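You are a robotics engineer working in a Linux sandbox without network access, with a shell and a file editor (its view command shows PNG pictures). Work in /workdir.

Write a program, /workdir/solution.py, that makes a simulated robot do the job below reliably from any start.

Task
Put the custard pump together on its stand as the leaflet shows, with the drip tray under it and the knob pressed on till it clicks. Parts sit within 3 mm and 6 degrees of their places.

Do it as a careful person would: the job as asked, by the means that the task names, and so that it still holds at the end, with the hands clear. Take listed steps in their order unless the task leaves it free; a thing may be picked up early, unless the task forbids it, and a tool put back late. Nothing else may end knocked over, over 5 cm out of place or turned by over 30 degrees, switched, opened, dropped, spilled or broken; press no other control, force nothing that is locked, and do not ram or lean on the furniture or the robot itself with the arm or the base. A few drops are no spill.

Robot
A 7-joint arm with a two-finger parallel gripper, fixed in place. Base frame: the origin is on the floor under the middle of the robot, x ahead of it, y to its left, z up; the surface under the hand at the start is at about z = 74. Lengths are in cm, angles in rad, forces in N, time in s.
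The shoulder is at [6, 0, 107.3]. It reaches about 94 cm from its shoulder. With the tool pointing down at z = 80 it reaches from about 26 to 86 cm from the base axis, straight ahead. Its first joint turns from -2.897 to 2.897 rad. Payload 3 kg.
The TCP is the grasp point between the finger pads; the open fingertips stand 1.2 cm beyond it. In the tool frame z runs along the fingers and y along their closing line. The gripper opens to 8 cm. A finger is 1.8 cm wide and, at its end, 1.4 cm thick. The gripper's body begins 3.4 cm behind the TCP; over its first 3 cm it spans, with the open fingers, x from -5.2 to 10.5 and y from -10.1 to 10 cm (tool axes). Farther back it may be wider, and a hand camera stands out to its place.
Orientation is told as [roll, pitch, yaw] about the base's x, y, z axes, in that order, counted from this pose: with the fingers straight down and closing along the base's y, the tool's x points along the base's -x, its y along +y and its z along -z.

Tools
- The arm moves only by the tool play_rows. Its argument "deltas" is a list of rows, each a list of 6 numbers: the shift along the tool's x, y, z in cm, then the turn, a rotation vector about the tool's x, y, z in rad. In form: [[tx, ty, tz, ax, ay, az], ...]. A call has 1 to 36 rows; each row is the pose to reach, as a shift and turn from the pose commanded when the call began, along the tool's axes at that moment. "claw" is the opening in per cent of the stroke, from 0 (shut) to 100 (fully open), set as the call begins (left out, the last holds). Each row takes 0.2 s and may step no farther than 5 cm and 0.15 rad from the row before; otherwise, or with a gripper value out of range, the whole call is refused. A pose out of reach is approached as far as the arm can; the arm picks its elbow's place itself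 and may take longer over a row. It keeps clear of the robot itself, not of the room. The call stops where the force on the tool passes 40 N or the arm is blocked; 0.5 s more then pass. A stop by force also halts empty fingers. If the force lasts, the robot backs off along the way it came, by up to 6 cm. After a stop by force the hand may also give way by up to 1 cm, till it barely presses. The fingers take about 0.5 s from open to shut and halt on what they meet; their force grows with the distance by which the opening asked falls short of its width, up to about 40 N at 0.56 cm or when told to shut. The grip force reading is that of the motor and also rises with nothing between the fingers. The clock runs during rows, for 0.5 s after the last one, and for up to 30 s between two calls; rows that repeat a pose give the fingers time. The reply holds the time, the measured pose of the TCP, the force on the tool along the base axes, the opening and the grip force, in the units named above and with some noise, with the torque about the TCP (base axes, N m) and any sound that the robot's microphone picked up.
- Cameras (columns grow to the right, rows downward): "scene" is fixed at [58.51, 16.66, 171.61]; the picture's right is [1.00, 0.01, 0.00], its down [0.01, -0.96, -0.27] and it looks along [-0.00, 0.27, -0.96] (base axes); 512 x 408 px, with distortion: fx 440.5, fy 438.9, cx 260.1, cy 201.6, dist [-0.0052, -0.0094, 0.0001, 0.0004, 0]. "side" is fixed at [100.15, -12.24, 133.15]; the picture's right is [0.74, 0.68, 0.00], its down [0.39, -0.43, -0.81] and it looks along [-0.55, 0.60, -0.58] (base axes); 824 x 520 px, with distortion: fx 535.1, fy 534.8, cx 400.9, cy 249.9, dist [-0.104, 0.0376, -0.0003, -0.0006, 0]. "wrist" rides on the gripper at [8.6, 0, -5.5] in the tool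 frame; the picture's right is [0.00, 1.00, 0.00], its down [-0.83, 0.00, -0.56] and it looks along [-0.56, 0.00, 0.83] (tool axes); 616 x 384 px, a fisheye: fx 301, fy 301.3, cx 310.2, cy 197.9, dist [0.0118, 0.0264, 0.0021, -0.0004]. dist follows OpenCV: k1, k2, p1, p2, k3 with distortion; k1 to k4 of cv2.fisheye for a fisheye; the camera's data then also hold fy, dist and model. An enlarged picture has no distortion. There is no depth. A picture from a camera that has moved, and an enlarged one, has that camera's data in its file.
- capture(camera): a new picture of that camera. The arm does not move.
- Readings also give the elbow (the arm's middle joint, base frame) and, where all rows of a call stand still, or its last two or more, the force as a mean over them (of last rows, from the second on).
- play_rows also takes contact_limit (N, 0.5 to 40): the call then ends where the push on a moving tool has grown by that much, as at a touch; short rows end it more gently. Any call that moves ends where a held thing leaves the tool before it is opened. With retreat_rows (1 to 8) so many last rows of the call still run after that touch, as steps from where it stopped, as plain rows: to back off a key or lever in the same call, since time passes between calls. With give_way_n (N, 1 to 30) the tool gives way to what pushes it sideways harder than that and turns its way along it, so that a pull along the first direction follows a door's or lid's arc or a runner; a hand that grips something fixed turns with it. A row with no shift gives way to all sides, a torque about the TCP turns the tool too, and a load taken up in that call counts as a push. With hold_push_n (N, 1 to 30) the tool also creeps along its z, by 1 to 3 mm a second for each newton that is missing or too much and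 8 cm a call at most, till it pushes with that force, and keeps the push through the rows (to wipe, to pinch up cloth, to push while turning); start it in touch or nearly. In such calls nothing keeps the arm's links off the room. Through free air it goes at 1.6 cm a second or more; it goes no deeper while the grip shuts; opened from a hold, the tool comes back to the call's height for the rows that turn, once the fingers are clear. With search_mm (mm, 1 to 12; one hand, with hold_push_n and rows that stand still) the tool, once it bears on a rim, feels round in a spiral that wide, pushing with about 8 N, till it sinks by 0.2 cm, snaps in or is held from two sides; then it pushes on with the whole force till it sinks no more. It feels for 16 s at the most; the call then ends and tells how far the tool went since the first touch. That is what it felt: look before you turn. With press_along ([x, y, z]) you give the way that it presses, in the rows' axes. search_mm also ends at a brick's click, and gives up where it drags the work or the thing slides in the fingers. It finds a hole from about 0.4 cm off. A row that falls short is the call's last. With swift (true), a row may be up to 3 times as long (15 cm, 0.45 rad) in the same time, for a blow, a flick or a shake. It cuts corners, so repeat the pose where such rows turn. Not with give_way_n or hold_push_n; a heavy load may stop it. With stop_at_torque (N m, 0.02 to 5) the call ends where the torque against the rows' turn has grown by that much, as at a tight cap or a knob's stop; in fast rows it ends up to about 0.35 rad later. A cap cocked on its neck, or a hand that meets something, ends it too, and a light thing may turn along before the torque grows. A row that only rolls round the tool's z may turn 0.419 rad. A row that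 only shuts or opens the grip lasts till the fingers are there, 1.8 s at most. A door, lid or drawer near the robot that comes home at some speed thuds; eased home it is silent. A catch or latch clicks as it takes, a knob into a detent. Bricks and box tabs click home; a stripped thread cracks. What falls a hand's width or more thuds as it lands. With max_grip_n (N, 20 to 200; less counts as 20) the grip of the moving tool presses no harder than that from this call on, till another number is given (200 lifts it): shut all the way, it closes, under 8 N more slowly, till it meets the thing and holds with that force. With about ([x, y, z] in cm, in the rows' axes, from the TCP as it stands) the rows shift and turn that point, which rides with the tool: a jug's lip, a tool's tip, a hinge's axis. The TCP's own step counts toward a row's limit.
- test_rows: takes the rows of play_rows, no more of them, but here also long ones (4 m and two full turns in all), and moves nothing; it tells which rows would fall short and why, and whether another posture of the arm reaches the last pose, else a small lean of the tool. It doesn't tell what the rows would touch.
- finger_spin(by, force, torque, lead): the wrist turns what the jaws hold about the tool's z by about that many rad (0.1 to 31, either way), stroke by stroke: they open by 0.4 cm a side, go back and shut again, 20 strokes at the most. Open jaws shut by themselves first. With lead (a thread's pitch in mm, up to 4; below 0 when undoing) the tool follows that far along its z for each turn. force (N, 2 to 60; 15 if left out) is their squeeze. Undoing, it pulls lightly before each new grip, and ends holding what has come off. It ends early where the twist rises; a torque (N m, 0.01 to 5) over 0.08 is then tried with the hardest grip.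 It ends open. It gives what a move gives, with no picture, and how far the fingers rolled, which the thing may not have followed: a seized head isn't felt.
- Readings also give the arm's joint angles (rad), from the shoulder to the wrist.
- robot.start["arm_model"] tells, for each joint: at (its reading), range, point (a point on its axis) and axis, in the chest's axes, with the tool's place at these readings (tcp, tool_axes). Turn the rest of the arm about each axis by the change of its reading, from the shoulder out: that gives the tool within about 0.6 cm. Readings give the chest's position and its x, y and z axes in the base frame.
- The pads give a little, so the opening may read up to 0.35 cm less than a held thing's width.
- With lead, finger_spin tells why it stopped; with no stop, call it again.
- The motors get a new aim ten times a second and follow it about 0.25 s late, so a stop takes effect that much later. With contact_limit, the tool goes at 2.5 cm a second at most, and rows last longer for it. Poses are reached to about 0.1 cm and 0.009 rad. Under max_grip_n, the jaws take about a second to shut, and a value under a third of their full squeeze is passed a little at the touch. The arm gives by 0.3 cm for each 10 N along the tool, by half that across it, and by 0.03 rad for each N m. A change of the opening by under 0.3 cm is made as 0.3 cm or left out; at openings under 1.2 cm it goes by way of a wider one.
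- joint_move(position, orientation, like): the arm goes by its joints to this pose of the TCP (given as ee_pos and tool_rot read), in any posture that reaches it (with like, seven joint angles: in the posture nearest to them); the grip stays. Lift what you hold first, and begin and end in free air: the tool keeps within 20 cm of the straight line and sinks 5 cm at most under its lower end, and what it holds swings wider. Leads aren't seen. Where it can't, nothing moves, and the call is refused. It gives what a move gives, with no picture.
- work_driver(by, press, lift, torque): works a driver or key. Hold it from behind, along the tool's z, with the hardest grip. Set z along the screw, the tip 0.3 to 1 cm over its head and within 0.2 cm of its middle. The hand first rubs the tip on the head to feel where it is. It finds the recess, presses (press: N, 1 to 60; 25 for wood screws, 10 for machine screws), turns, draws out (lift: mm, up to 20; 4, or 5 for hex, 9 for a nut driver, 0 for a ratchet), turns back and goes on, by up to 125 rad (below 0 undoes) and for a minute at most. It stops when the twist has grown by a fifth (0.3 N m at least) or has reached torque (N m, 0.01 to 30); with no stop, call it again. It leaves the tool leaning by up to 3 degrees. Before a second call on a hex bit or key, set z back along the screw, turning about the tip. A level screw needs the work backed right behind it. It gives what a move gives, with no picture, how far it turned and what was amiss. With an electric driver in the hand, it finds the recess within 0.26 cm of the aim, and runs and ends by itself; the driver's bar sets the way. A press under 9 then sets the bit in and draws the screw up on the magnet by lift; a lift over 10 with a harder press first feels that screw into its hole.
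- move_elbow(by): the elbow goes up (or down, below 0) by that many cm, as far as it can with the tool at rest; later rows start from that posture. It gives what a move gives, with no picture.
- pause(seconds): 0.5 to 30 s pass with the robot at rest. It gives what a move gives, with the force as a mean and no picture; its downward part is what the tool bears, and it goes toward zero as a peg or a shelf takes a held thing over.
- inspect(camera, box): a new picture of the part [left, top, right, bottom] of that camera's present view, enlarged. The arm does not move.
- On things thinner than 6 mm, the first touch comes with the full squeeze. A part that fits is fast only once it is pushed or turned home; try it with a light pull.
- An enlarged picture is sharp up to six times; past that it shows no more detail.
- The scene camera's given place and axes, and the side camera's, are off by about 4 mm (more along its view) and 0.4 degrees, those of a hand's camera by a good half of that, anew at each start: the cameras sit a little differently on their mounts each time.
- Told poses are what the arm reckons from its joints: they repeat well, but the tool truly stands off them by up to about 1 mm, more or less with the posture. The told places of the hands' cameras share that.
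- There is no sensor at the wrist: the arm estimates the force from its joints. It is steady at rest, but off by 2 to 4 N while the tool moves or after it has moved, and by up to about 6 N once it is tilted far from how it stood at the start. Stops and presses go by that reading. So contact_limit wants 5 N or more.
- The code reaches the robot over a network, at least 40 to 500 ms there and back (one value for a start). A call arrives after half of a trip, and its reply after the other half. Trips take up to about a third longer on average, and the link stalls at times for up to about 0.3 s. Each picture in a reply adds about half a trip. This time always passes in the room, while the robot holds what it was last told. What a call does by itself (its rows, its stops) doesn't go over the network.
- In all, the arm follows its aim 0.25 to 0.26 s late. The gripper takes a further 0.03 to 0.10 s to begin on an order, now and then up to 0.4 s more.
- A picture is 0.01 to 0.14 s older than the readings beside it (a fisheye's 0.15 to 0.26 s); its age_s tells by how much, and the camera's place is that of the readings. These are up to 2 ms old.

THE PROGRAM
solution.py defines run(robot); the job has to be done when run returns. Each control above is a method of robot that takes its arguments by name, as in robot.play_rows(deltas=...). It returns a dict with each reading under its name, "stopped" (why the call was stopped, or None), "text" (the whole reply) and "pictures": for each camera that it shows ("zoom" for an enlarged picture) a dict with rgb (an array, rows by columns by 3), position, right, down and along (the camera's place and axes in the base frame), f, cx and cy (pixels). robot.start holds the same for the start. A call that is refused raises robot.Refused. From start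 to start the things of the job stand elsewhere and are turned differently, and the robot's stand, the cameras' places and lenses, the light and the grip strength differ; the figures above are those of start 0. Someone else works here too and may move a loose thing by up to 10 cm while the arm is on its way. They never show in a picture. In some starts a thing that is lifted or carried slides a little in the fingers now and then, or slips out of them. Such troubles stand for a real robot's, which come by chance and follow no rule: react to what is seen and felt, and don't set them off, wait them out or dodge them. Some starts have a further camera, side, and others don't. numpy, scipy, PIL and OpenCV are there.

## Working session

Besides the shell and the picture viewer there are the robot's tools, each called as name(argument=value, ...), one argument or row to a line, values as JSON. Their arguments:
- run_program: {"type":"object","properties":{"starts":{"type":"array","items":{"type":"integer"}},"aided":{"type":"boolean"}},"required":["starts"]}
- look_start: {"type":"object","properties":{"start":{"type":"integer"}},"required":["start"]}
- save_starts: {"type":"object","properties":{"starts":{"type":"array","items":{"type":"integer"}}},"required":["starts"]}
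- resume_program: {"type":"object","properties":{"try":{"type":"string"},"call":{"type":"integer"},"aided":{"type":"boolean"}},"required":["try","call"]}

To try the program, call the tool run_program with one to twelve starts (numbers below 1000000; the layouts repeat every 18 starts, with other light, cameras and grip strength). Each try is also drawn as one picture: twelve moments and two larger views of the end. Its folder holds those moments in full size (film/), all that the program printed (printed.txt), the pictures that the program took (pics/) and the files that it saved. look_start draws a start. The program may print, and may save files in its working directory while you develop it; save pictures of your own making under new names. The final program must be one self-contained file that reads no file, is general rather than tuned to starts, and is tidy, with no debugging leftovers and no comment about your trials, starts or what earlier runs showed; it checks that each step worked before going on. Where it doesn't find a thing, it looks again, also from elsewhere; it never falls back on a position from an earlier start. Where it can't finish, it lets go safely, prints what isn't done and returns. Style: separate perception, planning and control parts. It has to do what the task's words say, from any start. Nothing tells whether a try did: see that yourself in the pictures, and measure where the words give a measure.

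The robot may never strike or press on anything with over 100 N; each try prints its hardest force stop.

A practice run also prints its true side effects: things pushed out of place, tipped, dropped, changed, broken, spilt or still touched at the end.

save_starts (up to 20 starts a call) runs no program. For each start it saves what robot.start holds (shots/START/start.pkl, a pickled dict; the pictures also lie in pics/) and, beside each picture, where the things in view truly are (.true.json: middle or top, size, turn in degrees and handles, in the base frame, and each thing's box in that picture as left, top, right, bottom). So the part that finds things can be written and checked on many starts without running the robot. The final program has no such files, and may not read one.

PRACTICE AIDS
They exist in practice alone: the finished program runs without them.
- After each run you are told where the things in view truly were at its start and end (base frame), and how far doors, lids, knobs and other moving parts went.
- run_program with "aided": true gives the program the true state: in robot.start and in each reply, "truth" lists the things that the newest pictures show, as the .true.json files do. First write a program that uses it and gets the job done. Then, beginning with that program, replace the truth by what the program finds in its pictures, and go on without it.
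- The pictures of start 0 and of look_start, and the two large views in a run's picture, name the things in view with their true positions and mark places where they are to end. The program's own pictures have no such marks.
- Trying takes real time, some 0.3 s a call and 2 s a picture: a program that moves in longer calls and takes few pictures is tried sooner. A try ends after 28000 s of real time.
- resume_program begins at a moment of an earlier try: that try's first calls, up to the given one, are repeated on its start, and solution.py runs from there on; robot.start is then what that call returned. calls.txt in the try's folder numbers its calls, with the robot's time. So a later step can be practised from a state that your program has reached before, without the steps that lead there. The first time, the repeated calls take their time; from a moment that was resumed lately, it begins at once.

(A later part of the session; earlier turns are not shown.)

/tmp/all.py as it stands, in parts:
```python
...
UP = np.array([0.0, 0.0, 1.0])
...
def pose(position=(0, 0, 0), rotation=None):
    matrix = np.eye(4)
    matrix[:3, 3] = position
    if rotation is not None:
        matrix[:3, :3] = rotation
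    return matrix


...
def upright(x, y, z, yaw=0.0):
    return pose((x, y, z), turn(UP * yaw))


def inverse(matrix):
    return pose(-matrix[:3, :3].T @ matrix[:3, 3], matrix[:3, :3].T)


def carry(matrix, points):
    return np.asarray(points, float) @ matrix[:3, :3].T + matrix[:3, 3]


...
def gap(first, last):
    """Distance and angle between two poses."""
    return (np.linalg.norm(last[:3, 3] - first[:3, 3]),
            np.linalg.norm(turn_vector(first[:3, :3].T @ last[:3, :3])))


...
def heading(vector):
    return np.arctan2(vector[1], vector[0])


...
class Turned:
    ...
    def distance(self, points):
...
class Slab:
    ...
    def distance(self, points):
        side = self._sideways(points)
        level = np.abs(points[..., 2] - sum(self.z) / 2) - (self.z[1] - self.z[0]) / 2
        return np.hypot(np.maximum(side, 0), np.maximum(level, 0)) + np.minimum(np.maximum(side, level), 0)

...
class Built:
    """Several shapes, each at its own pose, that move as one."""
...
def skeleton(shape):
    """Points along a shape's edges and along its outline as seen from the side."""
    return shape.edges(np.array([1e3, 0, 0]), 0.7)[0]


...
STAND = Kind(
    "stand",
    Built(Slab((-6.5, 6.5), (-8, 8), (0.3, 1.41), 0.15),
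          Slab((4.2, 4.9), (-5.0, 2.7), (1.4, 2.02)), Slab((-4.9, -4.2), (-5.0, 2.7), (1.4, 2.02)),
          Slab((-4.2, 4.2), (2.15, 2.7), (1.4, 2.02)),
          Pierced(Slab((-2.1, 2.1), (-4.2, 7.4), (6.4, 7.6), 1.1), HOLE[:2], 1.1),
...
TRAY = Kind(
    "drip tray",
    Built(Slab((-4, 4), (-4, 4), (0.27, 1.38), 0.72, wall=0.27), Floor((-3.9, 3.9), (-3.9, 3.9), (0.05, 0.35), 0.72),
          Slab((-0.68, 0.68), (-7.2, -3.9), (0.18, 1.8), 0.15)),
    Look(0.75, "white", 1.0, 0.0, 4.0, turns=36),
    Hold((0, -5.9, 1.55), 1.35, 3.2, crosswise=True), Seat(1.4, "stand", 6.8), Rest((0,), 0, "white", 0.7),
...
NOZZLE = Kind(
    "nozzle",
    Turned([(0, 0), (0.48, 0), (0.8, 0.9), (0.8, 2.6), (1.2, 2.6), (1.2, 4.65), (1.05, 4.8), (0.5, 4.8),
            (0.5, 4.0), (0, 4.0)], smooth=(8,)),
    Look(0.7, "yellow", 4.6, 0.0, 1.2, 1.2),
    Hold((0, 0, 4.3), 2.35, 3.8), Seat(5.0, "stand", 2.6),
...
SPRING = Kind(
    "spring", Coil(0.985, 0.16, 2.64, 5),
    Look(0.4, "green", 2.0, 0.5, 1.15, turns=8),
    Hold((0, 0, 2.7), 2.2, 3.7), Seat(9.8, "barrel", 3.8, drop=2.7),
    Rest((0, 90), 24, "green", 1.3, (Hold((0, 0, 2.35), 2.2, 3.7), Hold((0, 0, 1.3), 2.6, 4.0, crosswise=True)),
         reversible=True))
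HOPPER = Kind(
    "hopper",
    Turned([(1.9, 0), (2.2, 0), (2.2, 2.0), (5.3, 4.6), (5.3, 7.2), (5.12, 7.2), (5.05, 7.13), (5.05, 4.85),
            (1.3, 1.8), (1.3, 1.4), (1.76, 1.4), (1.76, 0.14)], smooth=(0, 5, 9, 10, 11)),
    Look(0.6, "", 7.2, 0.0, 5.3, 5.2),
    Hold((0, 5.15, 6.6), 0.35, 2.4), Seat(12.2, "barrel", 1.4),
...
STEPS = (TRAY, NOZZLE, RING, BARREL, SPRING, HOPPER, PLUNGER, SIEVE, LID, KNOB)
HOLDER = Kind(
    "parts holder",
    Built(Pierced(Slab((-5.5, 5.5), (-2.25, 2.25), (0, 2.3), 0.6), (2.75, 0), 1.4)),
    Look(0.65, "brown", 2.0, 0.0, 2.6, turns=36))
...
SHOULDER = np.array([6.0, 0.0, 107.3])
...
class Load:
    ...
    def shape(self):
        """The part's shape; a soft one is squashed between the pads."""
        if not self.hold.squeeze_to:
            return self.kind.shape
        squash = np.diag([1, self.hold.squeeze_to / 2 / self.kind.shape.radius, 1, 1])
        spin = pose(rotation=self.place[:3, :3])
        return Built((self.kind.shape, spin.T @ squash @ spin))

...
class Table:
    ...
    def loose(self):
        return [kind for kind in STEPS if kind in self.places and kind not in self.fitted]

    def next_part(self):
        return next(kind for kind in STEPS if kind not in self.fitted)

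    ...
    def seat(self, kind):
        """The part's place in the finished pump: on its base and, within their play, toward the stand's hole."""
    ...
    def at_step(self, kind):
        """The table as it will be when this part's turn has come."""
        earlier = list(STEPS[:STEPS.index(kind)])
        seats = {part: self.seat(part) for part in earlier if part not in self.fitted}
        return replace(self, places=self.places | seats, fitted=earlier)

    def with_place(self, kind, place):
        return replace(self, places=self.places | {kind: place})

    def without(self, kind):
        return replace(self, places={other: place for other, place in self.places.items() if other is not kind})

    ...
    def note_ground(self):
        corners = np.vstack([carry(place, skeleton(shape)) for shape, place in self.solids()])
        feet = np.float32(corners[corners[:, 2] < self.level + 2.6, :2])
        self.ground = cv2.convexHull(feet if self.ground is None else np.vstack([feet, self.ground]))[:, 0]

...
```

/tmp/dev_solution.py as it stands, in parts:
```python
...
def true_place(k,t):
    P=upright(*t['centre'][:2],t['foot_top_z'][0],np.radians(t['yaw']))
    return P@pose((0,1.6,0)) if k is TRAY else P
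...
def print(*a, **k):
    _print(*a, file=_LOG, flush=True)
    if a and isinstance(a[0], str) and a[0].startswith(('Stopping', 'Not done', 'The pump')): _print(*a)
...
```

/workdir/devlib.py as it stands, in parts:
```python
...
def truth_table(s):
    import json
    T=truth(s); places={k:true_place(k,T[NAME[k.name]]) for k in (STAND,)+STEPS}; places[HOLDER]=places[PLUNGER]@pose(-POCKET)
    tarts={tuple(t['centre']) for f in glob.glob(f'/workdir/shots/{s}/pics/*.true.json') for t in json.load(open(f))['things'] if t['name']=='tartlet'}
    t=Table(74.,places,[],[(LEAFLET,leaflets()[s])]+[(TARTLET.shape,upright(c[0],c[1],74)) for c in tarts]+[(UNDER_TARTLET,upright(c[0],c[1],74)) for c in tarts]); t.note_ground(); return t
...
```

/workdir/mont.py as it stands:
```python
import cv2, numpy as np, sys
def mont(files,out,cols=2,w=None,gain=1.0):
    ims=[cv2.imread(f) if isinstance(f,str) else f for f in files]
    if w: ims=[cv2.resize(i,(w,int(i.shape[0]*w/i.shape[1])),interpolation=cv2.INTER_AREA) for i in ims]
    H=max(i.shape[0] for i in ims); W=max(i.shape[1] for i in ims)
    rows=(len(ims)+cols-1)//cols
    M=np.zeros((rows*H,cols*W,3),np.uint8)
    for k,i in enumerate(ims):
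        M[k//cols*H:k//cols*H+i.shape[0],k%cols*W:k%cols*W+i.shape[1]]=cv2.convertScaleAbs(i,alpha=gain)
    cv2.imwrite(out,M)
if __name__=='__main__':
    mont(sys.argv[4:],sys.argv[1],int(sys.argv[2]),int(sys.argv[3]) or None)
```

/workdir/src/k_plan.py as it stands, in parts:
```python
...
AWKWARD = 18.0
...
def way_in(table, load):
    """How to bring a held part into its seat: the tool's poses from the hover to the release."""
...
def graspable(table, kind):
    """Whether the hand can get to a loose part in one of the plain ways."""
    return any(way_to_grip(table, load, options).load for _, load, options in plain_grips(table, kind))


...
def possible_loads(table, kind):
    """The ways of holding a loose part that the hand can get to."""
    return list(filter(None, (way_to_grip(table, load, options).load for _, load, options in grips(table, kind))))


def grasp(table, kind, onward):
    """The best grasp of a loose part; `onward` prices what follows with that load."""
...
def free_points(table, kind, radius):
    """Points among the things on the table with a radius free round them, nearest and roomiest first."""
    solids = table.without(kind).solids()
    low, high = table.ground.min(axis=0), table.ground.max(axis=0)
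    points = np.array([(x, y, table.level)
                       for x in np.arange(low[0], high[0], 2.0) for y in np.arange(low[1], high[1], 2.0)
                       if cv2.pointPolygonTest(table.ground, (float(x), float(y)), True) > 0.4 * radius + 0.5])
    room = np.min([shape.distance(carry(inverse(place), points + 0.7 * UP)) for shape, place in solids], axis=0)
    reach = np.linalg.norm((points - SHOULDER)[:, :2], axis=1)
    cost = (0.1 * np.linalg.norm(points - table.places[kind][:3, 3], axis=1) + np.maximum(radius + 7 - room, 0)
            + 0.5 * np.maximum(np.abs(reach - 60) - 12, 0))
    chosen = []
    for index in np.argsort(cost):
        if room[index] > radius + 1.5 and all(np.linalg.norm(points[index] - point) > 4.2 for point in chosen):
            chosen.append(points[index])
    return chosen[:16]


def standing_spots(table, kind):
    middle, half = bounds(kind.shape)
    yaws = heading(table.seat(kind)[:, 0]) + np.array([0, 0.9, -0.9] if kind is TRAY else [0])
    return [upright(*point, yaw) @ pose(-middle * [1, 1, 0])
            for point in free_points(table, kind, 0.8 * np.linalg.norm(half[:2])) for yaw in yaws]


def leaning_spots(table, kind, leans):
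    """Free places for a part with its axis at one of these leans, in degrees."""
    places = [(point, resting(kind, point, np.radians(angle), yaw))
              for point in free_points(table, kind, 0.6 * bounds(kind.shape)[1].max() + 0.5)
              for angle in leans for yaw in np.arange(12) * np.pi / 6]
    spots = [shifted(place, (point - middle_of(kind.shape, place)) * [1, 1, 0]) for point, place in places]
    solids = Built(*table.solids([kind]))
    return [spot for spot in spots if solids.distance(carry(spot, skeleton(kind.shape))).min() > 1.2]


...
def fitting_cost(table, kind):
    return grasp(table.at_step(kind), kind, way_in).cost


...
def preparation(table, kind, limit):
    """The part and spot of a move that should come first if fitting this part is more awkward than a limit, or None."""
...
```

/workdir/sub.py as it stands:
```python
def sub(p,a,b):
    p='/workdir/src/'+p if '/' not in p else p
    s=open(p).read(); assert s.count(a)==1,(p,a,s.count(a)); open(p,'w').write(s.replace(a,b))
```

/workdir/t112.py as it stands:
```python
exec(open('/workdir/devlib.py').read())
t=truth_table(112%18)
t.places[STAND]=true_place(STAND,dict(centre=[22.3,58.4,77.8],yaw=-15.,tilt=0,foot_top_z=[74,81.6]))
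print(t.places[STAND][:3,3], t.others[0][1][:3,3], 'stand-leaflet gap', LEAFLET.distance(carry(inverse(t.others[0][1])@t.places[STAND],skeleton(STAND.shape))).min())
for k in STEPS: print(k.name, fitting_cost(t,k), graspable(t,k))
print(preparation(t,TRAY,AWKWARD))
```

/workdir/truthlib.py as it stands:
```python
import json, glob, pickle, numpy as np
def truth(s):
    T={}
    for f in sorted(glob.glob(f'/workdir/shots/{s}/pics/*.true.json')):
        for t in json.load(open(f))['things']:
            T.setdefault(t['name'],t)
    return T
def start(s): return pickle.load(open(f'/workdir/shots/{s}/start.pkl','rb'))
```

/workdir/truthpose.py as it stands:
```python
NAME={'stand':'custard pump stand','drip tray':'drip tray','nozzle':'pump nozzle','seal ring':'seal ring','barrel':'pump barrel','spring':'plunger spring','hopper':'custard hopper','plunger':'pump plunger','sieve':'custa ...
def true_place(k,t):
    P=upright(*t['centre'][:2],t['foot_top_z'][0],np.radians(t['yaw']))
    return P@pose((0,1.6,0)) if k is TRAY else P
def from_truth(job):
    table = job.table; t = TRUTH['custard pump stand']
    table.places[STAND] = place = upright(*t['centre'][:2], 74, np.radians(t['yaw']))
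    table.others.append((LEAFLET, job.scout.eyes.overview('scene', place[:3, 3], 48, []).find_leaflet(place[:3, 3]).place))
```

```bash
cd /workdir && cat /tmp/bm0.txt; cat why100.py | head -50; cat > t112b.py <<'E'
exec(open('/workdir/t112.py').read().split('for k in STEPS')[0])
print('cost',fitting_cost(t,TRAY))
for k in t.loose()[1:]:
    t0=time.time(); print(k.name,t.places[k][:2,3],fitting_cost(t.without(k),TRAY),time.time()-t0)
t0=time.time()
c=grasp(t,TRAY,way_in); print(c.cost, way_in(t.without(TRAY),c.load).cost, time.time()-t0)
print(t.places[TRAY][:2,3], np.degrees(heading(t.places[TRAY][:,0])))
for s in standing_spots(t,HOPPER): 
    a=t.with_place(HOPPER,s)
    print(s[:2,3], fitting_cost(a,HOPPER), fitting_cost(a,TRAY))
E
python3 t112b.py; grep -n "preparation\|placed" runs/078_start112/log.txt | head -50
```

```text
0 stand tray>6cm tray>18cm spring=inf FAIL 98s
2 stand tray>0cm  21s
exec(open('/workdir/devlib.py').read())
def load_table(f, fitted):
    d=pickle.load(open(f,'rb'))
    sh=lambda s: {'leaflet':LEAFLET,'under':UNDER_TARTLET}.get(s) or KINDS[s].shape
    return Table(d['level'],{KINDS[k]:p for k,p in d['places'].items()},list(STEPS[:fitted]),[(sh(s),p) for s,p in d['others']],d['ground'])
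if __name__=='__main__':
    t=load_table('runs/063_start100/table.pkl',1); kind=NOZZLE
    print(inverse(t.places[STAND])@t.places[kind])
    names=['table']+[k.name for k in t.places]+['leaflet']+['other']*len(t.others)
    best=[]
    for price,load,options in grips(t,kind):
        for o in options:
            s=strain(o).max()
            G=robot_gaps(t,o,load.hold.tight().opening); g=G.min(axis=1)
            best.append((round(g.min(),2),names[g.argmin()],int(G[g.argmin()].argmin()),load.hold.point,round(np.degrees(np.arccos(min(1,-o[-1][2,2])))),round(s,1)))
    best.sort(key=lambda b:-b[0])
    for b in best[:14]: print(b)
[22.3 58.4 74. ] [32.93 72.61 74.  ] stand-leaflet gap 8.487161719853594
cost 19.10993080989782
nozzle [48.6 61.9] 19.10993080989782 2.781322717666626
seal ring [58.5 39.1] 19.10993080989782 2.749474048614502
barrel [53.4 49.7] 19.10993080989782 2.8469913005828857
spring [39.5 45.1] 19.10993080989782 2.6291260719299316
hopper [11.3 41.7] 7.956370705067847 2.3325319290161133
plunger [47.2 56.3] 19.10993080989782 2.8190436363220215
sieve [ 3.8 67.5] 19.10993080989782 2.715386390686035
lid [27.4 36.9] 19.10993080989782 2.616598606109619
knob [55.6 58.8] 19.10993080989782 2.8158366680145264
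19.10993080989782 14.133434343030086 3.142594814300537
[49.78 39.08] 8.0
[12.94 41.9 ] 0.8107739842236008 inf
60:   placed stand (array([28.9, 52.9, 74. ]), 'err [-0.06  0.42 -0.  ] tilt 0.0/0 yaw -0.3')
61:   placed sieve (array([ 3.8, 68.1, 74. ]), 'err [-0.05  0.58  0.05] tilt 0.0/0')
62:   placed lid (array([27.2, 37.4, 74. ]), 'err [-0.18  0.47 -0.  ] tilt 0.0/0')
63:   placed parts holder (array([44.4, 56.5, 74. ]), 'err [-0.06  0.34  0.05] tilt 0.0/0 yaw -0.7')
64:   placed plunger (array([47.2, 56.7, 74.5]), 'err [-0.11  0.35 -0.  ] tilt 0.0/0')
65:   placed hopper (array([11.3, 42.3, 74. ]), 'err [-0.04  0.56 -0.  ] tilt 0.0/0')
66:   placed drip tray (array([49.6, 39.5, 74. ]), 'err [-0.21  0.37  0.  ] tilt 0.0/0 yaw -0.6')
67:   placed seal ring (array([58.3, 39.4, 74. ]), 'err [-0.17  0.33 -0.  ] tilt 0.0/0')
68:   placed spring (array([39.3, 45.6, 74. ]), 'err [-0.16  0.48  0.02] tilt 0.0/0')
69:   placed knob (array([55.5, 59.1, 74. ]), 'err [-0.08  0.34  0.05] tilt 0.0/0')
70:   placed nozzle (array([48.6, 62.2, 74. ]), 'err [-0.11  0.27 -0.  ] tilt 0.0/0')
71:   placed barrel (array([53.2, 49.9, 74. ]), 'err [-0.15  0.35 -0.  ] tilt 0.0/0')
93:   preparation None cpu 4.8
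172:   placed stand (array([22.2, 58.3, 74. ]), 'err [-0.07 -0.05  0.02] tilt 0.0/0 yaw -0.7')
173:   placed sieve (array([ 3.8, 67.5, 74. ]), 'err [-0.08  0.03  0.07] tilt 0.0/0')
174:   placed lid (array([27.2, 36.8, 74. ]), 'err [-0.21 -0.08  0.02] tilt 0.0/0')
175:   placed parts holder (array([44.4, 56. , 74. ]), 'err [-0.1  -0.21  0.07] tilt 0.0/0 yaw -0.7')
176:   placed plunger (array([47.1, 56.1, 74.5]), 'err [-0.15 -0.2   0.02] tilt 0.0/0')
177:   placed hopper (array([11.2, 41.7, 74. ]), 'err [-0.08  0.01  0.02] tilt 0.0/0')
178:   placed drip tray (array([49.7, 39.1, 74. ]), 'err [-0.02  0.03  0.02] tilt 0.0/0 yaw -0.5')
179:   placed seal ring (array([58.3, 38.9, 74. ]), 'err [-0.2  -0.23  0.02] tilt 0.0/0')
180:   placed spring (array([39.3, 45. , 74. ]), 'err [-0.2  -0.07  0.04] tilt 0.0/0')
181:   placed knob (array([55.5, 58.6, 74. ]), 'err [-0.11 -0.21  0.07] tilt 0.0/0')
182:   placed nozzle (array([48.6, 61.6, 74. ]), 'err [-0.15 -0.28  0.02] tilt 0.0/0')
183:   placed barrel (array([53.2, 49.4, 74. ]), 'err [-0.19 -0.2   0.02] tilt 0.0/0')
184:   preparation ('hopper', array([13. , 41.7, 74. ]), 0) cpu 72.5
215:   preparation ('hopper', array([13. , 41.7, 74. ]), 0) cpu 61.5
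244:   preparation ('hopper', array([13. , 41.7, 74. ]), 0) cpu 57.3
273:   preparation ('hopper', array([13. , 41.7, 74. ]), 0) cpu 56.4
302:   preparation ('hopper', array([13. , 41.7, 74. ]), 0) cpu 54.2
331:   preparation ('hopper', array([13. , 41.7, 74. ]), 0) cpu 56.1
361:   preparation ('hopper', array([13. , 41.7, 74. ]), 0) cpu 56.8
390:   preparation ('hopper', array([13. , 41.7, 74. ]), 0) cpu 55.1
419:   preparation ('hopper', array([13. , 41.7, 74. ]), 0) cpu 55.9
448:   preparation ('hopper', array([13. , 41.7, 74. ]), 0) cpu 56.7
477:   preparation ('hopper', array([13. , 41.7, 74. ]), 0) cpu 55.3
506:   preparation ('hopper', array([13. , 41.7, 74. ]), 0) cpu 55.5
572:   placed stand (array([22.2, 58.3, 74. ]), 'err [-0.07 -0.05  0.02] tilt 0.0/0 yaw -0.7')
573:   placed sieve (array([ 3.8, 67.5, 74. ]), 'err [-0.08  0.03  0.07] tilt 0.0/0')
574:   placed lid (array([27.2, 36.8, 74. ]), 'err [-0.21 -0.08  0.02] tilt 0.0/0')
575:   placed parts holder (array([44.4, 56. , 74. ]), 'err [-0.1  -0.21  0.07] tilt 0.0/0 yaw -0.7')
576:   placed plunger (array([47.1, 56.1, 74.5]), 'err [-0.15 -0.2   0.02] tilt 0.0/0')
577:   placed hopper (array([13.2, 41.8, 74. ]), 'err [-0.03  0.03 -0.02] tilt 0.0/0')
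578:   placed drip tray (array([49.7, 39.1, 74. ]), 'err [-0.03  0.01  0.02] tilt 0.0/0 yaw -0.5')
579:   placed seal ring (array([58.3, 38.9, 74. ]), 'err [-0.2  -0.23  0.02] tilt 0.0/0')
580:   placed spring (array([39.3, 45. , 74. ]), 'err [-0.2  -0.07  0.04] tilt 0.0/0')
581:   placed knob (array([55.5, 58.6, 74. ]), 'err [-0.11 -0.21  0.07] tilt 0.0/0')
582:   placed nozzle (array([48.6, 61.6, 74. ]), 'err [-0.15 -0.28  0.02] tilt 0.0/0')
583:   placed barrel (array([53.2, 49.4, 74. ]), 'err [-0.19 -0.2   0.02] tilt 0.0/0')
622:   placed stand (array([22.2, 58.3, 74. ]), 'err [-0.07 -0.05  0.02] tilt 0.0/0 yaw -0.7')
```

```bash
cd /workdir && pkill -f bench_moved; ls shots | head -40 | tr '\n' ' '; ls shots/0/pics; python3 mont.py /tmp/m.png 3 512 $(for s in 0 1 2 3 4 5 6 7 8; do ls shots/$s/pics/*scene.png; done); python3 - <<'E'
import json,glob
print(json.load(open(glob.glob('/workdir/shots/4/pics/*scene.true.json')[0])).keys())
for t in json.load(open(glob.glob('/workdir/shots/4/pics/*scene.true.json')[0]))['things']: print(t['name'],t['centre'],t.get('size'),t.get('yaw'))
E
```

```text
0 1 10 11 12 13 14 15 16 17 2 3 4 5 6 7 8 9 000_scene.json
000_scene.png
000_scene.true.json
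000_side.json
000_side.png
000_side.true.json
000_wrist.json
000_wrist.png
000_wrist.true.json
dict_keys(['time_s', 'things'])
custard pump stand [29.0, 52.5, 77.8] [13.0, 16.0, 7.6] 0.0
drip tray [50.0, 37.5, 74.9] [8.0, 11.2, 1.8] 8.0
pump nozzle [48.6, 61.9, 76.4] [2.4, 2.4, 4.8] 76.0
seal ring [58.5, 39.1, 74.4] [3.8, 3.8, 0.8] 179.0
pump barrel [53.4, 49.7, 76.6] [3.4, 3.4, 5.2] -155.0
plunger spring [39.5, 45.1, 75.3] [2.3, 2.2, 2.6] -147.0
custard hopper [11.3, 41.7, 77.6] [10.6, 10.6, 7.2] -83.0
pump plunger [47.2, 56.3, 80.1] [2.4, 2.4, 11.2] 3.0
custard sieve [3.8, 67.5, 75.0] [9.7, 9.7, 2.1] 132.0
hopper lid [27.4, 36.9, 75.3] [10.8, 10.8, 2.6] -84.0
plunger knob [55.6, 58.8, 75.3] [3.8, 3.8, 2.7] -130.0
pump parts holder [44.4, 56.2, 75.1] [11.0, 4.5, 2.3] 3.0
tartlet [68.5, 35.9, 75.5] [5.0, 5.2, 2.3] -180.0
```

View /tmp/m.png

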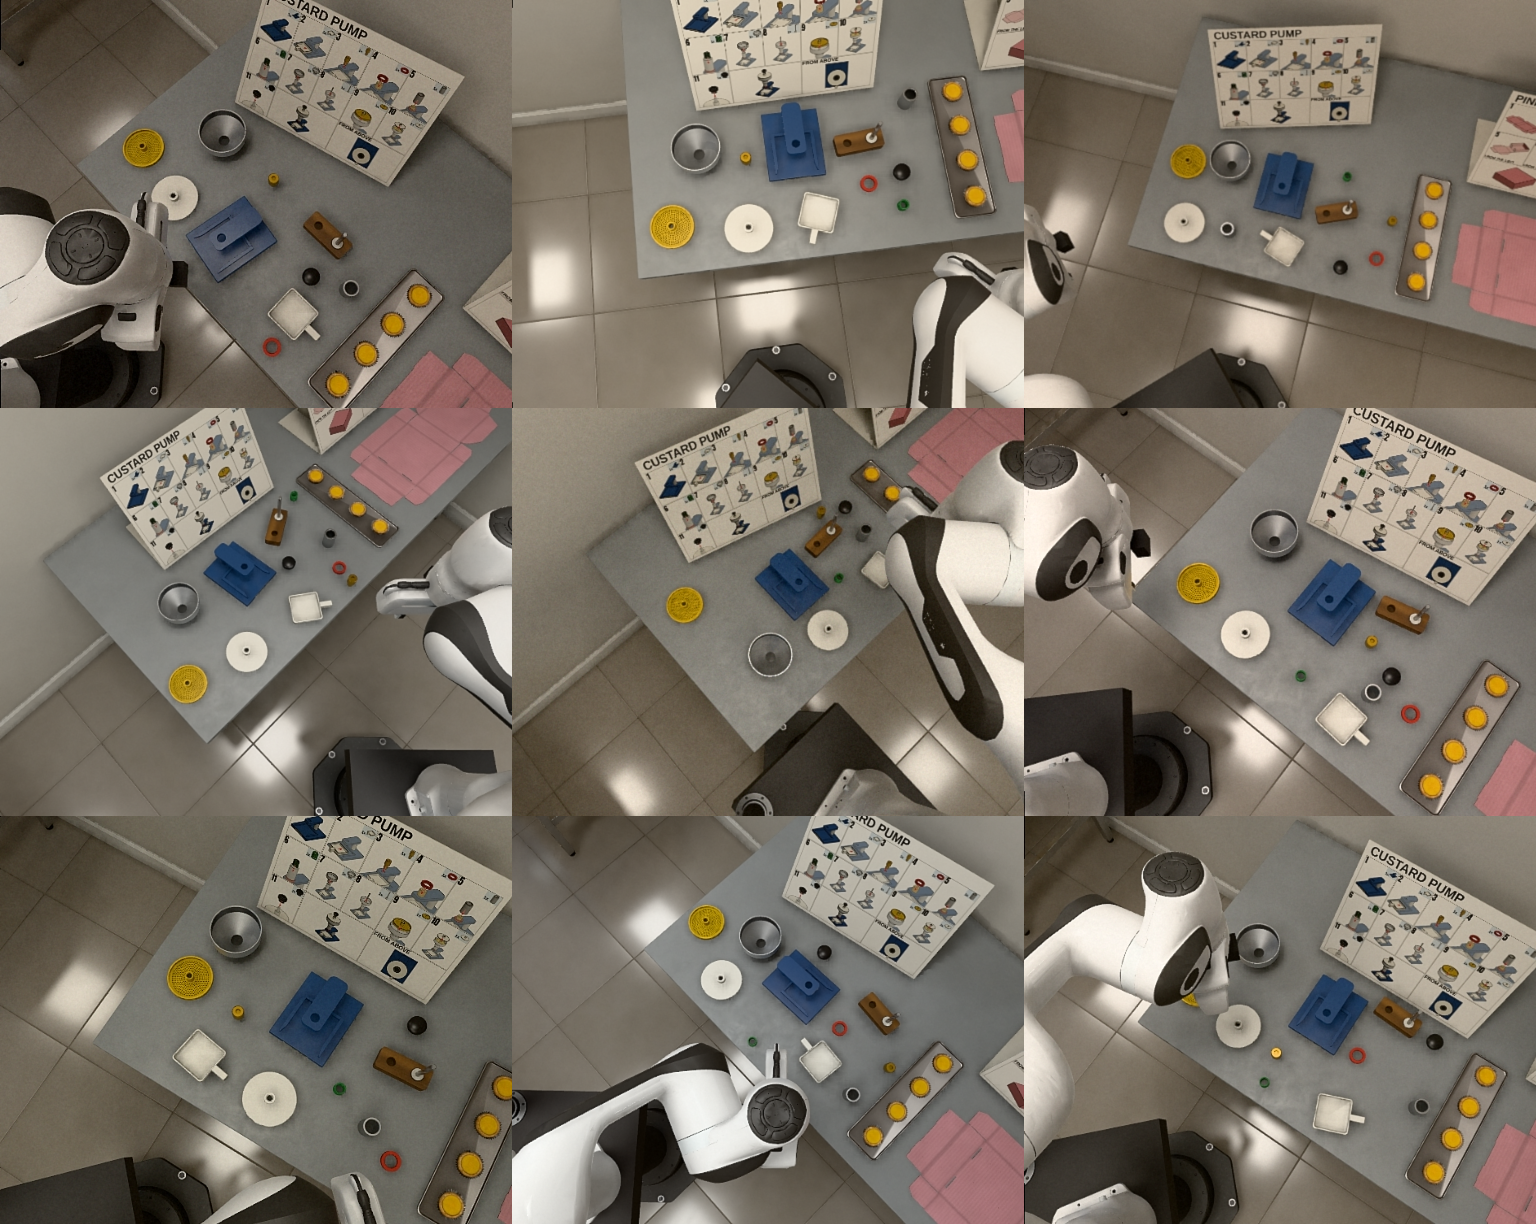

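```bash
cd /workdir && ls runs | wc -l; grep -l "stand is not where" runs/*/printed.txt runs/*/log.txt 2>/dev/null | tr '\n' ' '; echo; ls runs/078_start112; cat src/f_find.py
```

```text
230
runs/013_start0/printed.txt runs/032_start25/printed.txt runs/037_start77/printed.txt runs/013_start0/log.txt runs/032_start25/log.txt runs/078_start112/log.txt 
calls.txt
film
film.png
fit_011_plunger.jpg
fit_046_tray.jpg
fit_051_held_tray.jpg
fit_055_held_tray.jpg
fit_056_stand.jpg
fit_067_plunger.jpg
fit_075_fallen_tray.jpg
fit_077_fallen_tray.jpg
fit_082_hopper.jpg
fit_087_held_hopper.jpg
fit_091_held_hopper.jpg
fit_098_hopper.jpg
fit_101_hopper.jpg
fit_106_held_hopper.jpg
fit_110_held_hopper.jpg
fit_117_hopper.jpg
fit_120_hopper.jpg
fit_125_held_hopper.jpg
fit_129_held_hopper.jpg
fit_136_hopper.jpg
fit_139_hopper.jpg
fit_144_held_hopper.jpg
fit_148_held_hopper.jpg
fit_155_hopper.jpg
fit_158_hopper.jpg
fit_163_held_hopper.jpg
fit_167_held_hopper.jpg
fit_174_hopper.jpg
fit_177_hopper.jpg
fit_182_held_hopper.jpg
fit_186_held_hopper.jpg
fit_193_hopper.jpg
fit_196_hopper.jpg
fit_201_held_hopper.jpg
fit_205_held_hopper.jpg
fit_212_hopper.jpg
fit_215_hopper.jpg
fit_220_held_hopper.jpg
fit_224_held_hopper.jpg
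fit_231_hopper.jpg
fit_234_hopper.jpg
fit_239_held_hopper.jpg
fit_243_held_hopper.jpg
fit_250_hopper.jpg
fit_253_hopper.jpg
fit_258_held_hopper.jpg
fit_262_held_hopper.jpg
fit_269_hopper.jpg
fit_272_hopper.jpg
fit_277_held_hopper.jpg
fit_281_held_hopper.jpg
fit_288_hopper.jpg
fit_291_hopper.jpg
fit_296_held_hopper.jpg
fit_300_held_hopper.jpg
fit_307_hopper.jpg
fit_313_plunger.jpg
fit_319_fallen_tray.jpg
fit_321_fallen_tray.jpg
fit_328_plunger.jpg
fit_334_fallen_tray.jpg
fit_336_fallen_tray.jpg
fit_343_plunger.jpg
fit_349_fallen_tray.jpg
fit_351_fallen_tray.jpg
fit_358_plunger.jpg
fit_364_fallen_tray.jpg
fit_366_fallen_tray.jpg
fit_373_plunger.jpg
fit_379_fallen_tray.jpg
fit_381_fallen_tray.jpg
fits.pkl
log.txt
pics
printed.txt
solution.py


# ======================================================================================
# Perception: finding things anywhere on the table
# ======================================================================================

def ramp(values, low, high):
    return np.clip((values - low) / (high - low), 0, 1)


def colour_maps(rgb, grey):
    """For each pixel, how far it is of each colour, given the table's grey."""
    red, green, blue = np.moveaxis((np.float32(rgb) + 6) / (np.float32(grey) + 6), -1, 0)
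    light = (red + green + blue) / 3
    redder, warmer, bluer = (red - green) / (red + green), (green - blue) / (green + blue), (blue - red) / (blue + red)
    plain = ramp(np.maximum(np.abs(redder), np.abs(warmer)), 0.17, 0.09)
    return {"blue": ramp(bluer, 0.05, 0.14) * ramp(warmer, 0.0, -0.04),
            "red": ramp(redder, 0.22, 0.36) * ramp(warmer - redder, 0.05, -0.1),
            "green": ramp(redder, -0.08, -0.2) * ramp(warmer, 0.04, 0.12),
            "yellow": (ramp(warmer, 0.1, 0.25) * ramp(redder, 0.21, 0.15) * ramp(redder, -0.08, -0.02)
                       * ramp(red - blue, 0.13, 0.25)),
            "brown": (ramp(warmer, 0.05, 0.15) * ramp(redder, 0.09, 0.16) * ramp(redder, 0.42, 0.34)
                      * ramp(light, 1.15, 0.95)),
            "white": ramp(light, 1.12, 1.35) * plain,
            "dark": ramp(light, 0.68, 0.42) * ramp(np.maximum(np.abs(red - green), np.abs(green - blue)), 0.2, 0.12),
            "steel": ramp(np.abs(light - 0.95), 0.15, 0.4) * plain,
            "": np.zeros_like(light)}


class Overview:
    """One view of the table, laid out as a map round a centre."""

    CELL = 0.2

    def __init__(self, view, centre, radius, grey=None):
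        self.view, self.open = view, np.ones(view.rgb.shape[:2], np.float32)
        steps = np.arange(-radius, radius, self.CELL)
        self.grid = np.dstack([*np.meshgrid(steps, steps), np.zeros((len(steps), len(steps)))]) + centre
        self.grey = self._table_grey() if grey is None else grey
        self.colours = colour_maps(view.rgb, self.grey)

    def _table_grey(self):
        view, points = self.view, self.grid[::4, ::4].reshape(-1, 3)
        points = points[view.shows(view.project(points))]
        if view.screens is not None and len(points):
            points = points[~hidden(points + 0.1 * UP, view.eye, view.screens, 25.0)]
        colours = sample(view.rgb, view.project(points)[None])[0] if len(points) else view.rgb[0]
        spread = np.ptp(np.float32(colours), axis=1) / (colours.max(axis=1) + 1.0)
        return np.median(colours[spread <= np.median(spread)], axis=0)

    def cover(self, shape, place):
        """Leaves the outline of a known thing out of later searches."""
        local = carry(inverse(self.view.camera) @ place, skeleton(shape))
        if np.sum(local[:, 2] > 1) > 2:
            cv2.fillConvexPoly(self.open, cv2.convexHull(np.int32(self.view.pixels(local[local[:, 2] > 1]))), 0)

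    def blank(self, balls):
        """Wipes out what the robot covers."""
        for ball, layer in itertools.product(balls, (self.open, *self.colours.values())):
            centre = np.int32(self.view.project(ball[:3])).tolist()
            cv2.circle(layer, centre, int(ball[3] * self.view.scale(ball[:3])) + 1, 0, -1)

    def _disc(self, inner, outer):
        steps = np.arange(-np.ceil(outer / self.CELL), np.ceil(outer / self.CELL) + 1) * self.CELL
        across, along = np.meshgrid(steps, steps)
        radius = np.hypot(across, along)
        band = ramp(radius, inner - self.CELL, inner) * ramp(radius, outer + self.CELL / 2, outer - self.CELL / 2)
        return np.float32(band / band.sum()), np.arctan2(along, across)

    def likeness(self, look):
        """For each cell, how far the colours and edges there are those of `look`."""
        pixels = self.view.project(self.grid + look.height * UP)
        shown = sample(self.open, pixels) * self.view.shows(pixels)
        colour = sample(self.colours[look.colour], pixels) * shown
        beyond = look.outer * (1.65 if look.turns > 8 else 1.0) + 0.7
        score = (cv2.filter2D(colour, -1, self._disc(look.inner, look.outer)[0])
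                 - cv2.filter2D(colour, -1, self._disc(beyond, beyond + 0.9)[0]))
        if look.rim:
            flat = cv2.GaussianBlur(np.float32(sample(self.view.rgb, pixels)), (0, 0), 0.8)
            across, along = cv2.Sobel(flat, -1, 1, 0, scale=0.25), cv2.Sobel(flat, -1, 0, 1, scale=0.25)
            energy = (across ** 2 + along ** 2).mean(axis=2) + 60
            band, angle = self._disc(look.rim - 0.1, look.rim + 0.15)
            roundness = sum(cv2.filter2D(moment.mean(axis=2) / energy * shown, -1, band * wave(2 * angle))
                            for moment, wave in ((across ** 2 - along ** 2, np.cos), (2 * across * along, np.sin)))
            score += 0.8 * roundness * (ramp(score, 0.0, 0.25) if look.colour else 1)
        return score * self.view.shows(pixels)

    def _peaks(self, score, least, apart):
        """The score's peaks as (score, point), highest first."""
        size = 2 * int(apart / self.CELL) + 1
        peaks = (score > least) & (score >= cv2.dilate(score, np.ones((size, size), np.uint8)))
        return sorted(zip(score[peaks], self.grid[peaks]), key=lambda peak: -peak[0])

    def strays(self, kind, solids, earlier=None):
        """Patches that have the kind's colour and size, however it lies, as (likeness, point).

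        What an earlier view showed too counts for less, and so does what shows on top of the known solids.
        """
        patch = self.colours[kind.rest.colour] * (0.35 + 0.65 * self.open)
        if earlier is not None:
            change = np.abs(self.view.softened(1.0) / (earlier.softened(1.0) + 8) - 0.95).max(axis=2)
            patch = patch * ramp(cv2.dilate(change, np.ones((3, 3), np.uint8)), 0.12, 0.3)
        radius, rise = min(kind.look.outer + 0.3, 4.5), min(kind.look.outer, 2.0) * UP
        pixels = self.view.project(self.grid + rise)
        patch = sample(patch, pixels) * self.view.shows(pixels)
        score = (cv2.filter2D(patch, -1, self._disc(0, radius)[0])
                 - cv2.filter2D(patch, -1, self._disc(radius + 1.5, radius + 3)[0]))
        leads = []
        for likeness, point in self._peaks(score, 0.08, radius + 1.5):
            ray = point + rise + np.outer(np.arange(30, 0, -0.3), unit(self.view.eye - point))
            leads.append((likeness, next(iter(ray[solids.distance(ray) < 0.15]), point)))
        return leads

    def find(self, kind, count=3):
        """Upright places where the kind may stand, best first, scored by colour and edges."""
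        matches = []
        for likeness, point in self._peaks(self.likeness(kind.look), 0.2, max(kind.look.outer, 1.5))[:count]:
            turns = kind.look.turns if kind.look.turns > 8 else 1
            slack = np.array([1, 1, 0, 0, 0, 0.2 * (turns > 1)])
            match = locate(self.view, kind.shape, spun(upright(*point), turns), 2.6 if turns > 1 else 0.5, slack)
            matches.append(Match(match.place, 0.5 * likeness + match.score))
        return ranked(matches)

    def find_leaflet(self, near):
        """The leaflet that faces the robot's side of the table from behind the point `near`."""
        width, length = LEAFLET_SIZE
        foot, side = np.linspace(-0.48, 0.48, 25) * width, np.linspace(0.03, 0.6, 7) * length
        border = np.r_[np.c_[foot, 0 * foot], np.c_[0 * side - width / 2, side], np.c_[0 * side + width / 2, side]]
        inward = np.r_[np.tile([0, 1], (25, 1)), np.tile([1, 0], (7, 1)), np.tile([-1, 0], (7, 1))]
        face = LEAFLET.members[0][1]
        inside, outside = (carry(face, np.c_[border + sign * inward, np.zeros(len(border))]) for sign in (0.9, -0.9))
        white = cv2.GaussianBlur(self.colours["white"], (0, 0), 0.5 * self.view.scale(near))
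        offsets = np.array([(x, y, 0) for x in np.arange(-24, 24.1, 1.2) for y in np.arange(5, 45, 0.7)])
        best = Match(np.eye(4), -1.0)
        for yaw in heading(near) - np.pi / 2 + np.radians(np.arange(-70, 71, 3)):
            frame = upright(*near, yaw)
            pixels = [self.view.project(carry(frame, offsets[:, None] + points)) for points in (inside, outside)]
            shown = self.view.shows(pixels[0]) & self.view.shows(pixels[1])
            scores = np.mean((sample(white, pixels[0]) - sample(white, pixels[1])) * shown, axis=1)
            if scores.max() > best.score:
                best = Match(frame @ pose(offsets[scores.argmax()]), float(scores.max()))
        refined = polish([self.view], LEAFLET, best.place, np.array([1, 1, 0, 0, 0, 0.05]), best.place)
        return Match(refined.place, best.score)
```

```bash
cd /workdir && cat > bench_moved2.py <<'E'
exec(open('/workdir/devlib.py').read())
def moved_table(seed,gapmin=2.0):
    rng=np.random.default_rng(seed); t=truth_table(seed%18); kind=STAND
    solids=Built(*t.solids([kind]))
    for _ in range(2000):
        a=rng.uniform(0,6.28); d=rng.uniform(5,10)*np.array([np.cos(a),np.sin(a),0]); c=pose(t.places[kind][:3,3])
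        M=pose(d)@c@upright(0,0,0,rng.uniform(-.35,.35))@inverse(c)
        if solids.distance(carry(M@t.places[kind],skeleton(kind.shape))).min()>gapmin: break
    else: return None
    t.places[kind]=M@t.places[kind]; t.note_ground(); return t
if __name__=='__main__':
  for seed in eval(sys.argv[1]):
    t=moved_table(seed); t0=time.time()
    if t is None: continue
    costs={k:fitting_cost(t,k) for k in STEPS}
    print(seed,'reach %.0f'%np.linalg.norm((t.seat(NOZZLE)[:3,3]-SHOULDER)[:2]),' '.join('%s=%.0f'%(k.name.split()[-1],c) for k,c in costs.items() if c>AWKWARD),'%.0fs'%(time.time()-t0),flush=True)
E
(timeout 560 python3 bench_moved2.py 'range(0,36)' > /tmp/bm0.txt 2>&1 &) ; timeout 560 python3 bench_moved2.py 'range(36,72)' > /tmp/bm1.txt 2>&1; sleep 5; cat /tmp/bm0.txt /tmp/bm1.txt; grep -h "placed stand" runs/013_start0/log.txt runs/032_start25/log.txt | uniq | head
```

```text
0 reach 47 tray=24 spring=inf 4s
2 reach 72 tray=inf 4s
3 reach 70 spring=inf 4s
4 reach 57 tray=inf 4s
5 reach 67  5s
6 reach 66  6s
7 reach 63 knob=22 5s
8 reach 66  6s
9 reach 66  5s
10 reach 68 tray=inf 6s
11 reach 60 tray=20 4s
12 reach 54 tray=23 4s
13 reach 72 tray=32 5s
14 reach 68  6s
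15 reach 69  5s
16 reach 64  5s
17 reach 67  6s
18 reach 47 tray=inf spring=inf 4s
20 reach 73  5s
21 reach 76 spring=inf 5s
22 reach 58  6s
23 reach 65  6s
24 reach 68  6s
25 reach 66 knob=29 7s
26 reach 65  6s
27 reach 73 tray=inf 4s
28 reach 68 tray=inf 6s
29 reach 61 tray=18 4s
31 reach 72  5s
32 reach 66  6s
33 reach 67 tray=33 5s
34 reach 67  5s
35 reach 69  5s
36 reach 57  5s
38 reach 72 tray=inf 4s
39 reach 78 spring=inf 5s
40 reach 54 tray=inf 4s
41 reach 66  5s
42 reach 68  5s
43 reach 65 knob=inf 5s
44 reach 66  6s
45 reach 69  5s
46 reach 67 tray=inf 5s
47 reach 62 tray=19 4s
48 reach 55 tray=26 5s
49 reach 70  5s
50 reach 71 tray=inf 4s
51 reach 65 tray=40 5s
52 reach 70 tray=inf 4s
53 reach 73  5s
54 reach 59 tray=21 4s
56 reach 70  5s
57 reach 75 spring=inf 5s
58 reach 62  7s
59 reach 64  6s
60 reach 66  7s
61 reach 64 knob=20 6s
62 reach 66 tray=26 5s
63 reach 65  6s
64 reach 68 tray=inf 6s
65 reach 62  5s
66 reach 54 tray=inf 4s
67 reach 71 tray=inf 4s
68 reach 69  6s
69 reach 64 tray=41 5s
70 reach 72 tray=inf 4s
71 reach 72  5s
   placed stand (array([51.9, 35.2, 74. ]), 'err [ 0.56 -0.01 -0.  ] tilt 0.0/0 yaw -0.1')
   placed stand (array([55.8, 49.5, 74. ]), 'err [-0.54 -0.17 -0.  ] tilt 0.0/0 yaw -0.0')
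   placed stand (array([56.3, 49.7, 74. ]), 'err [ 6.04  3.58 -0.03] tilt 0.0/0 yaw 2.0')
```

```bash
cd /workdir && python3 - <<'E'
from sub import sub
sub('k_plan.py','''    low, high = table.ground.min(axis=0), table.ground.max(axis=0)
    points = np.array([(x, y, table.level)
                       for x in np.arange(low[0], high[0], 2.0) for y in np.arange(low[1], high[1], 2.0)
                       if cv2.pointPolygonTest(table.ground, (float(x), float(y)), True) > 0.4 * radius + 0.5])
    room = np.min([shape.distance(carry(inverse(place), points + 0.7 * UP)) for shape, place in solids], axis=0)
    reach = np.linalg.norm((points - SHOULDER)[:, :2], axis=1)
    cost = (0.1 * np.linalg.norm(points - table.places[kind][:3, 3], axis=1) + np.maximum(radius + 7 - room, 0)
            + 0.5 * np.maximum(np.abs(reach - 60) - 12, 0))
    chosen = []
    for index in np.argsort(cost):
        if room[index] > radius + 1.5 and all(np.linalg.norm(points[index] - point) > 4.2 for point in chosen):
            chosen.append(points[index])
    return chosen[:16]
''','''    low, high = table.ground.min(axis=0), table.ground.max(axis=0)
    points = np.array([(x, y, table.level) for x in np.arange(low[0], high[0]) for y in np.arange(low[1], high[1])])
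    inside = np.array([cv2.pointPolygonTest(table.ground, point[:2].tolist(), True) for point in points])
    room = np.minimum(solids.distance(points + 0.7 * UP), solids.distance(points + 6 * UP))
    reach = np.linalg.norm((points - SHOULDER)[:, :2], axis=1)
    cost = (0.1 * np.linalg.norm(points - table.places[kind][:3, 3], axis=1) + np.maximum(radius + 7 - room, 0)
            + 0.5 * np.maximum(np.abs(reach - 60) - 12, 0) + 1.5 * np.maximum(2.5 - inside, 0))
    free, chosen = (room > radius + 0.7) & (inside > 0.5), []
    for point in points[free][np.argsort(cost[free])]:
        if all(np.linalg.norm(point - other) > 4.2 for other in chosen):
            chosen.append(point)
    return chosen[:16]
''')
sub('k_plan.py','''    solids = table.without(kind).solids()
    low, high''','''    solids = Built(*table.solids([kind]))
    low, high''')
E
cat > bench_moved3.py <<'E'
exec(open('/workdir/bench_moved2.py').read().split("if __name__")[0])
def play(t,upto=10):
    story=[]; ok=True; t0=time.time()
    while len(t.fitted)<upto:
        k=t.next_part()
        for n in range(6):
            p=preparation(t,k,AWKWARD+2*n)
            if p is None: break
            story.append('%s>%.0fcm'%(p[0].name.split()[-1],gap(p[1],t.places[p[0]])[0])); t.places[p[0]]=p[1]
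        c=fitting_cost(t,k)
        if c>AWKWARD: story.append('%s=%.0f'%(k.name.split()[-1],c))
        if not np.isfinite(c):
            ok=False; bare=t
            for o in t.loose()[1:]: bare=bare.without(o)
            story.append('[hinder: %s bare %.0f]'%(','.join('%s %.0f'%(o.name.split()[-1],fitting_cost(t.without(o),k)) for o in t.loose()[1:]+[HOLDER] if np.isfinite(fitting_cost(t.without(o),k))),fitting_cost(bare,k)))
        t.places[k]=t.seat(k); t.fitted=t.fitted+[k]
    return ' '.join(story)+('' if ok else ' FAIL')+' %.0fs'%(time.time()-t0)
if __name__=='__main__':
  for seed in eval(sys.argv[1]):
    if seed==112:
        t=truth_table(112%18); t.places[STAND]=true_place(STAND,dict(centre=[22.2,58.3,77.8],yaw=-15.7,tilt=0,foot_top_z=[74,81.6]))
    else: t=moved_table(seed)
    print(seed,play(t),flush=True)
E
sed -n '/^class Built/,/^def /p' src/b_shapes.py | head -40
(timeout 1700 python3 bench_moved3.py '[112,0,2,3,4,10,18,21,27,28,38]' > /tmp/bm0.txt 2>&1 &) ; (timeout 1700 python3 bench_moved3.py '[39,40,43,46,50,52,57,64,66,67,70]' > /tmp/bm1.txt 2>&1 &) ; sleep 570; cat /tmp/bm0.txt /tmp/bm1.txt
```

```text
class Built:
    """Several shapes, each at its own pose, that move as one."""

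    def __init__(self, *members):
        self.members = [member if isinstance(member, tuple) else (member, np.eye(4)) for member in members]

    def distance(self, points):
        return np.min([shape.distance(carry(inverse(place), points)) for shape, place in self.members], axis=0)

    def contains(self, points):
        return np.any([shape.contains(carry(np.linalg.inv(place), points))
                       for shape, place in self.members], axis=0)

    def edges(self, eye, spacing):
        points, directions = [], []
        for shape, place in self.members:
            at, along = shape.edges(carry(np.linalg.inv(place), eye), spacing)
            points.append(carry(place, at))
            directions.append(along @ place[:3, :3].T)
        return np.vstack(points), np.vstack(directions)


@cache
def skeleton(shape):
112 hopper>52cm 143s
0 tray>6cm tray=19 tray>18cm spring=inf [hinder:  bare inf] FAIL 125s
2 hopper>40cm 75s
3 plunger>26cm spring>17cm 17s
4 hopper>12cm 77s
39 plunger>25cm spring>17cm 18s
40 hopper>12cm 79s
43 knob>28cm 16s
46 hopper>52cm 110s
50 hopper>1cm 89s
52 hopper>5cm 101s
57 plunger>25cm spring>17cm 17s
64 hopper>7cm 135s
```

```bash
cd /workdir && cat > t_s0.py <<'E'
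exec(open('/workdir/bench_moved2.py').read().split("if __name__")[0])
t=moved_table(0); print(t.places[STAND][:3,3], truth_table(0).places[STAND][:3,3], carry(inverse(t.places[STAND]),t.places[SPRING][:3,3]))
print('inside',[round(cv2.pointPolygonTest(truth_table(0).ground,carry(t.places[STAND],[x,y,0])[:2].tolist(),True),1) for x in(-6.5,6.5) for y in (-8,8)])
print(graspable(t,SPRING), graspable(t.at_step(SPRING),SPRING), len(possible_loads(t,SPRING)))
E
python3 t_s0.py; sleep 500; cat /tmp/bm0.txt /tmp/bm1.txt
```

```text
[44.51 29.84 74.  ] [51.3 35.2 74. ] [-0.75 -3.98  0.  ]
inside [-3.9, 11.8, -4.4, 11.3]
False False 0
112 hopper>52cm 143s
0 tray>6cm tray=19 tray>18cm spring=inf [hinder:  bare inf] FAIL 125s
2 hopper>40cm 75s
3 plunger>26cm spring>17cm 17s
4 hopper>12cm 77s
10 hopper>7cm 138s
18 tray=inf [hinder: spring 26 bare 19] tray>15cm spring=inf [hinder:  bare inf] FAIL 152s
21 plunger>25cm spring>17cm 19s
27 hopper>4cm 93s
28 hopper>7cm 146s
38 hopper>40cm 88s
39 plunger>25cm spring>17cm 18s
40 hopper>12cm 79s
43 knob>28cm 16s
46 hopper>52cm 110s
50 hopper>1cm 89s
52 hopper>5cm 101s
57 plunger>25cm spring>17cm 17s
64 hopper>7cm 135s
66 tray>5cm tray=19 66s
67 hopper>2cm 80s
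70 hopper>5cm 105s
```

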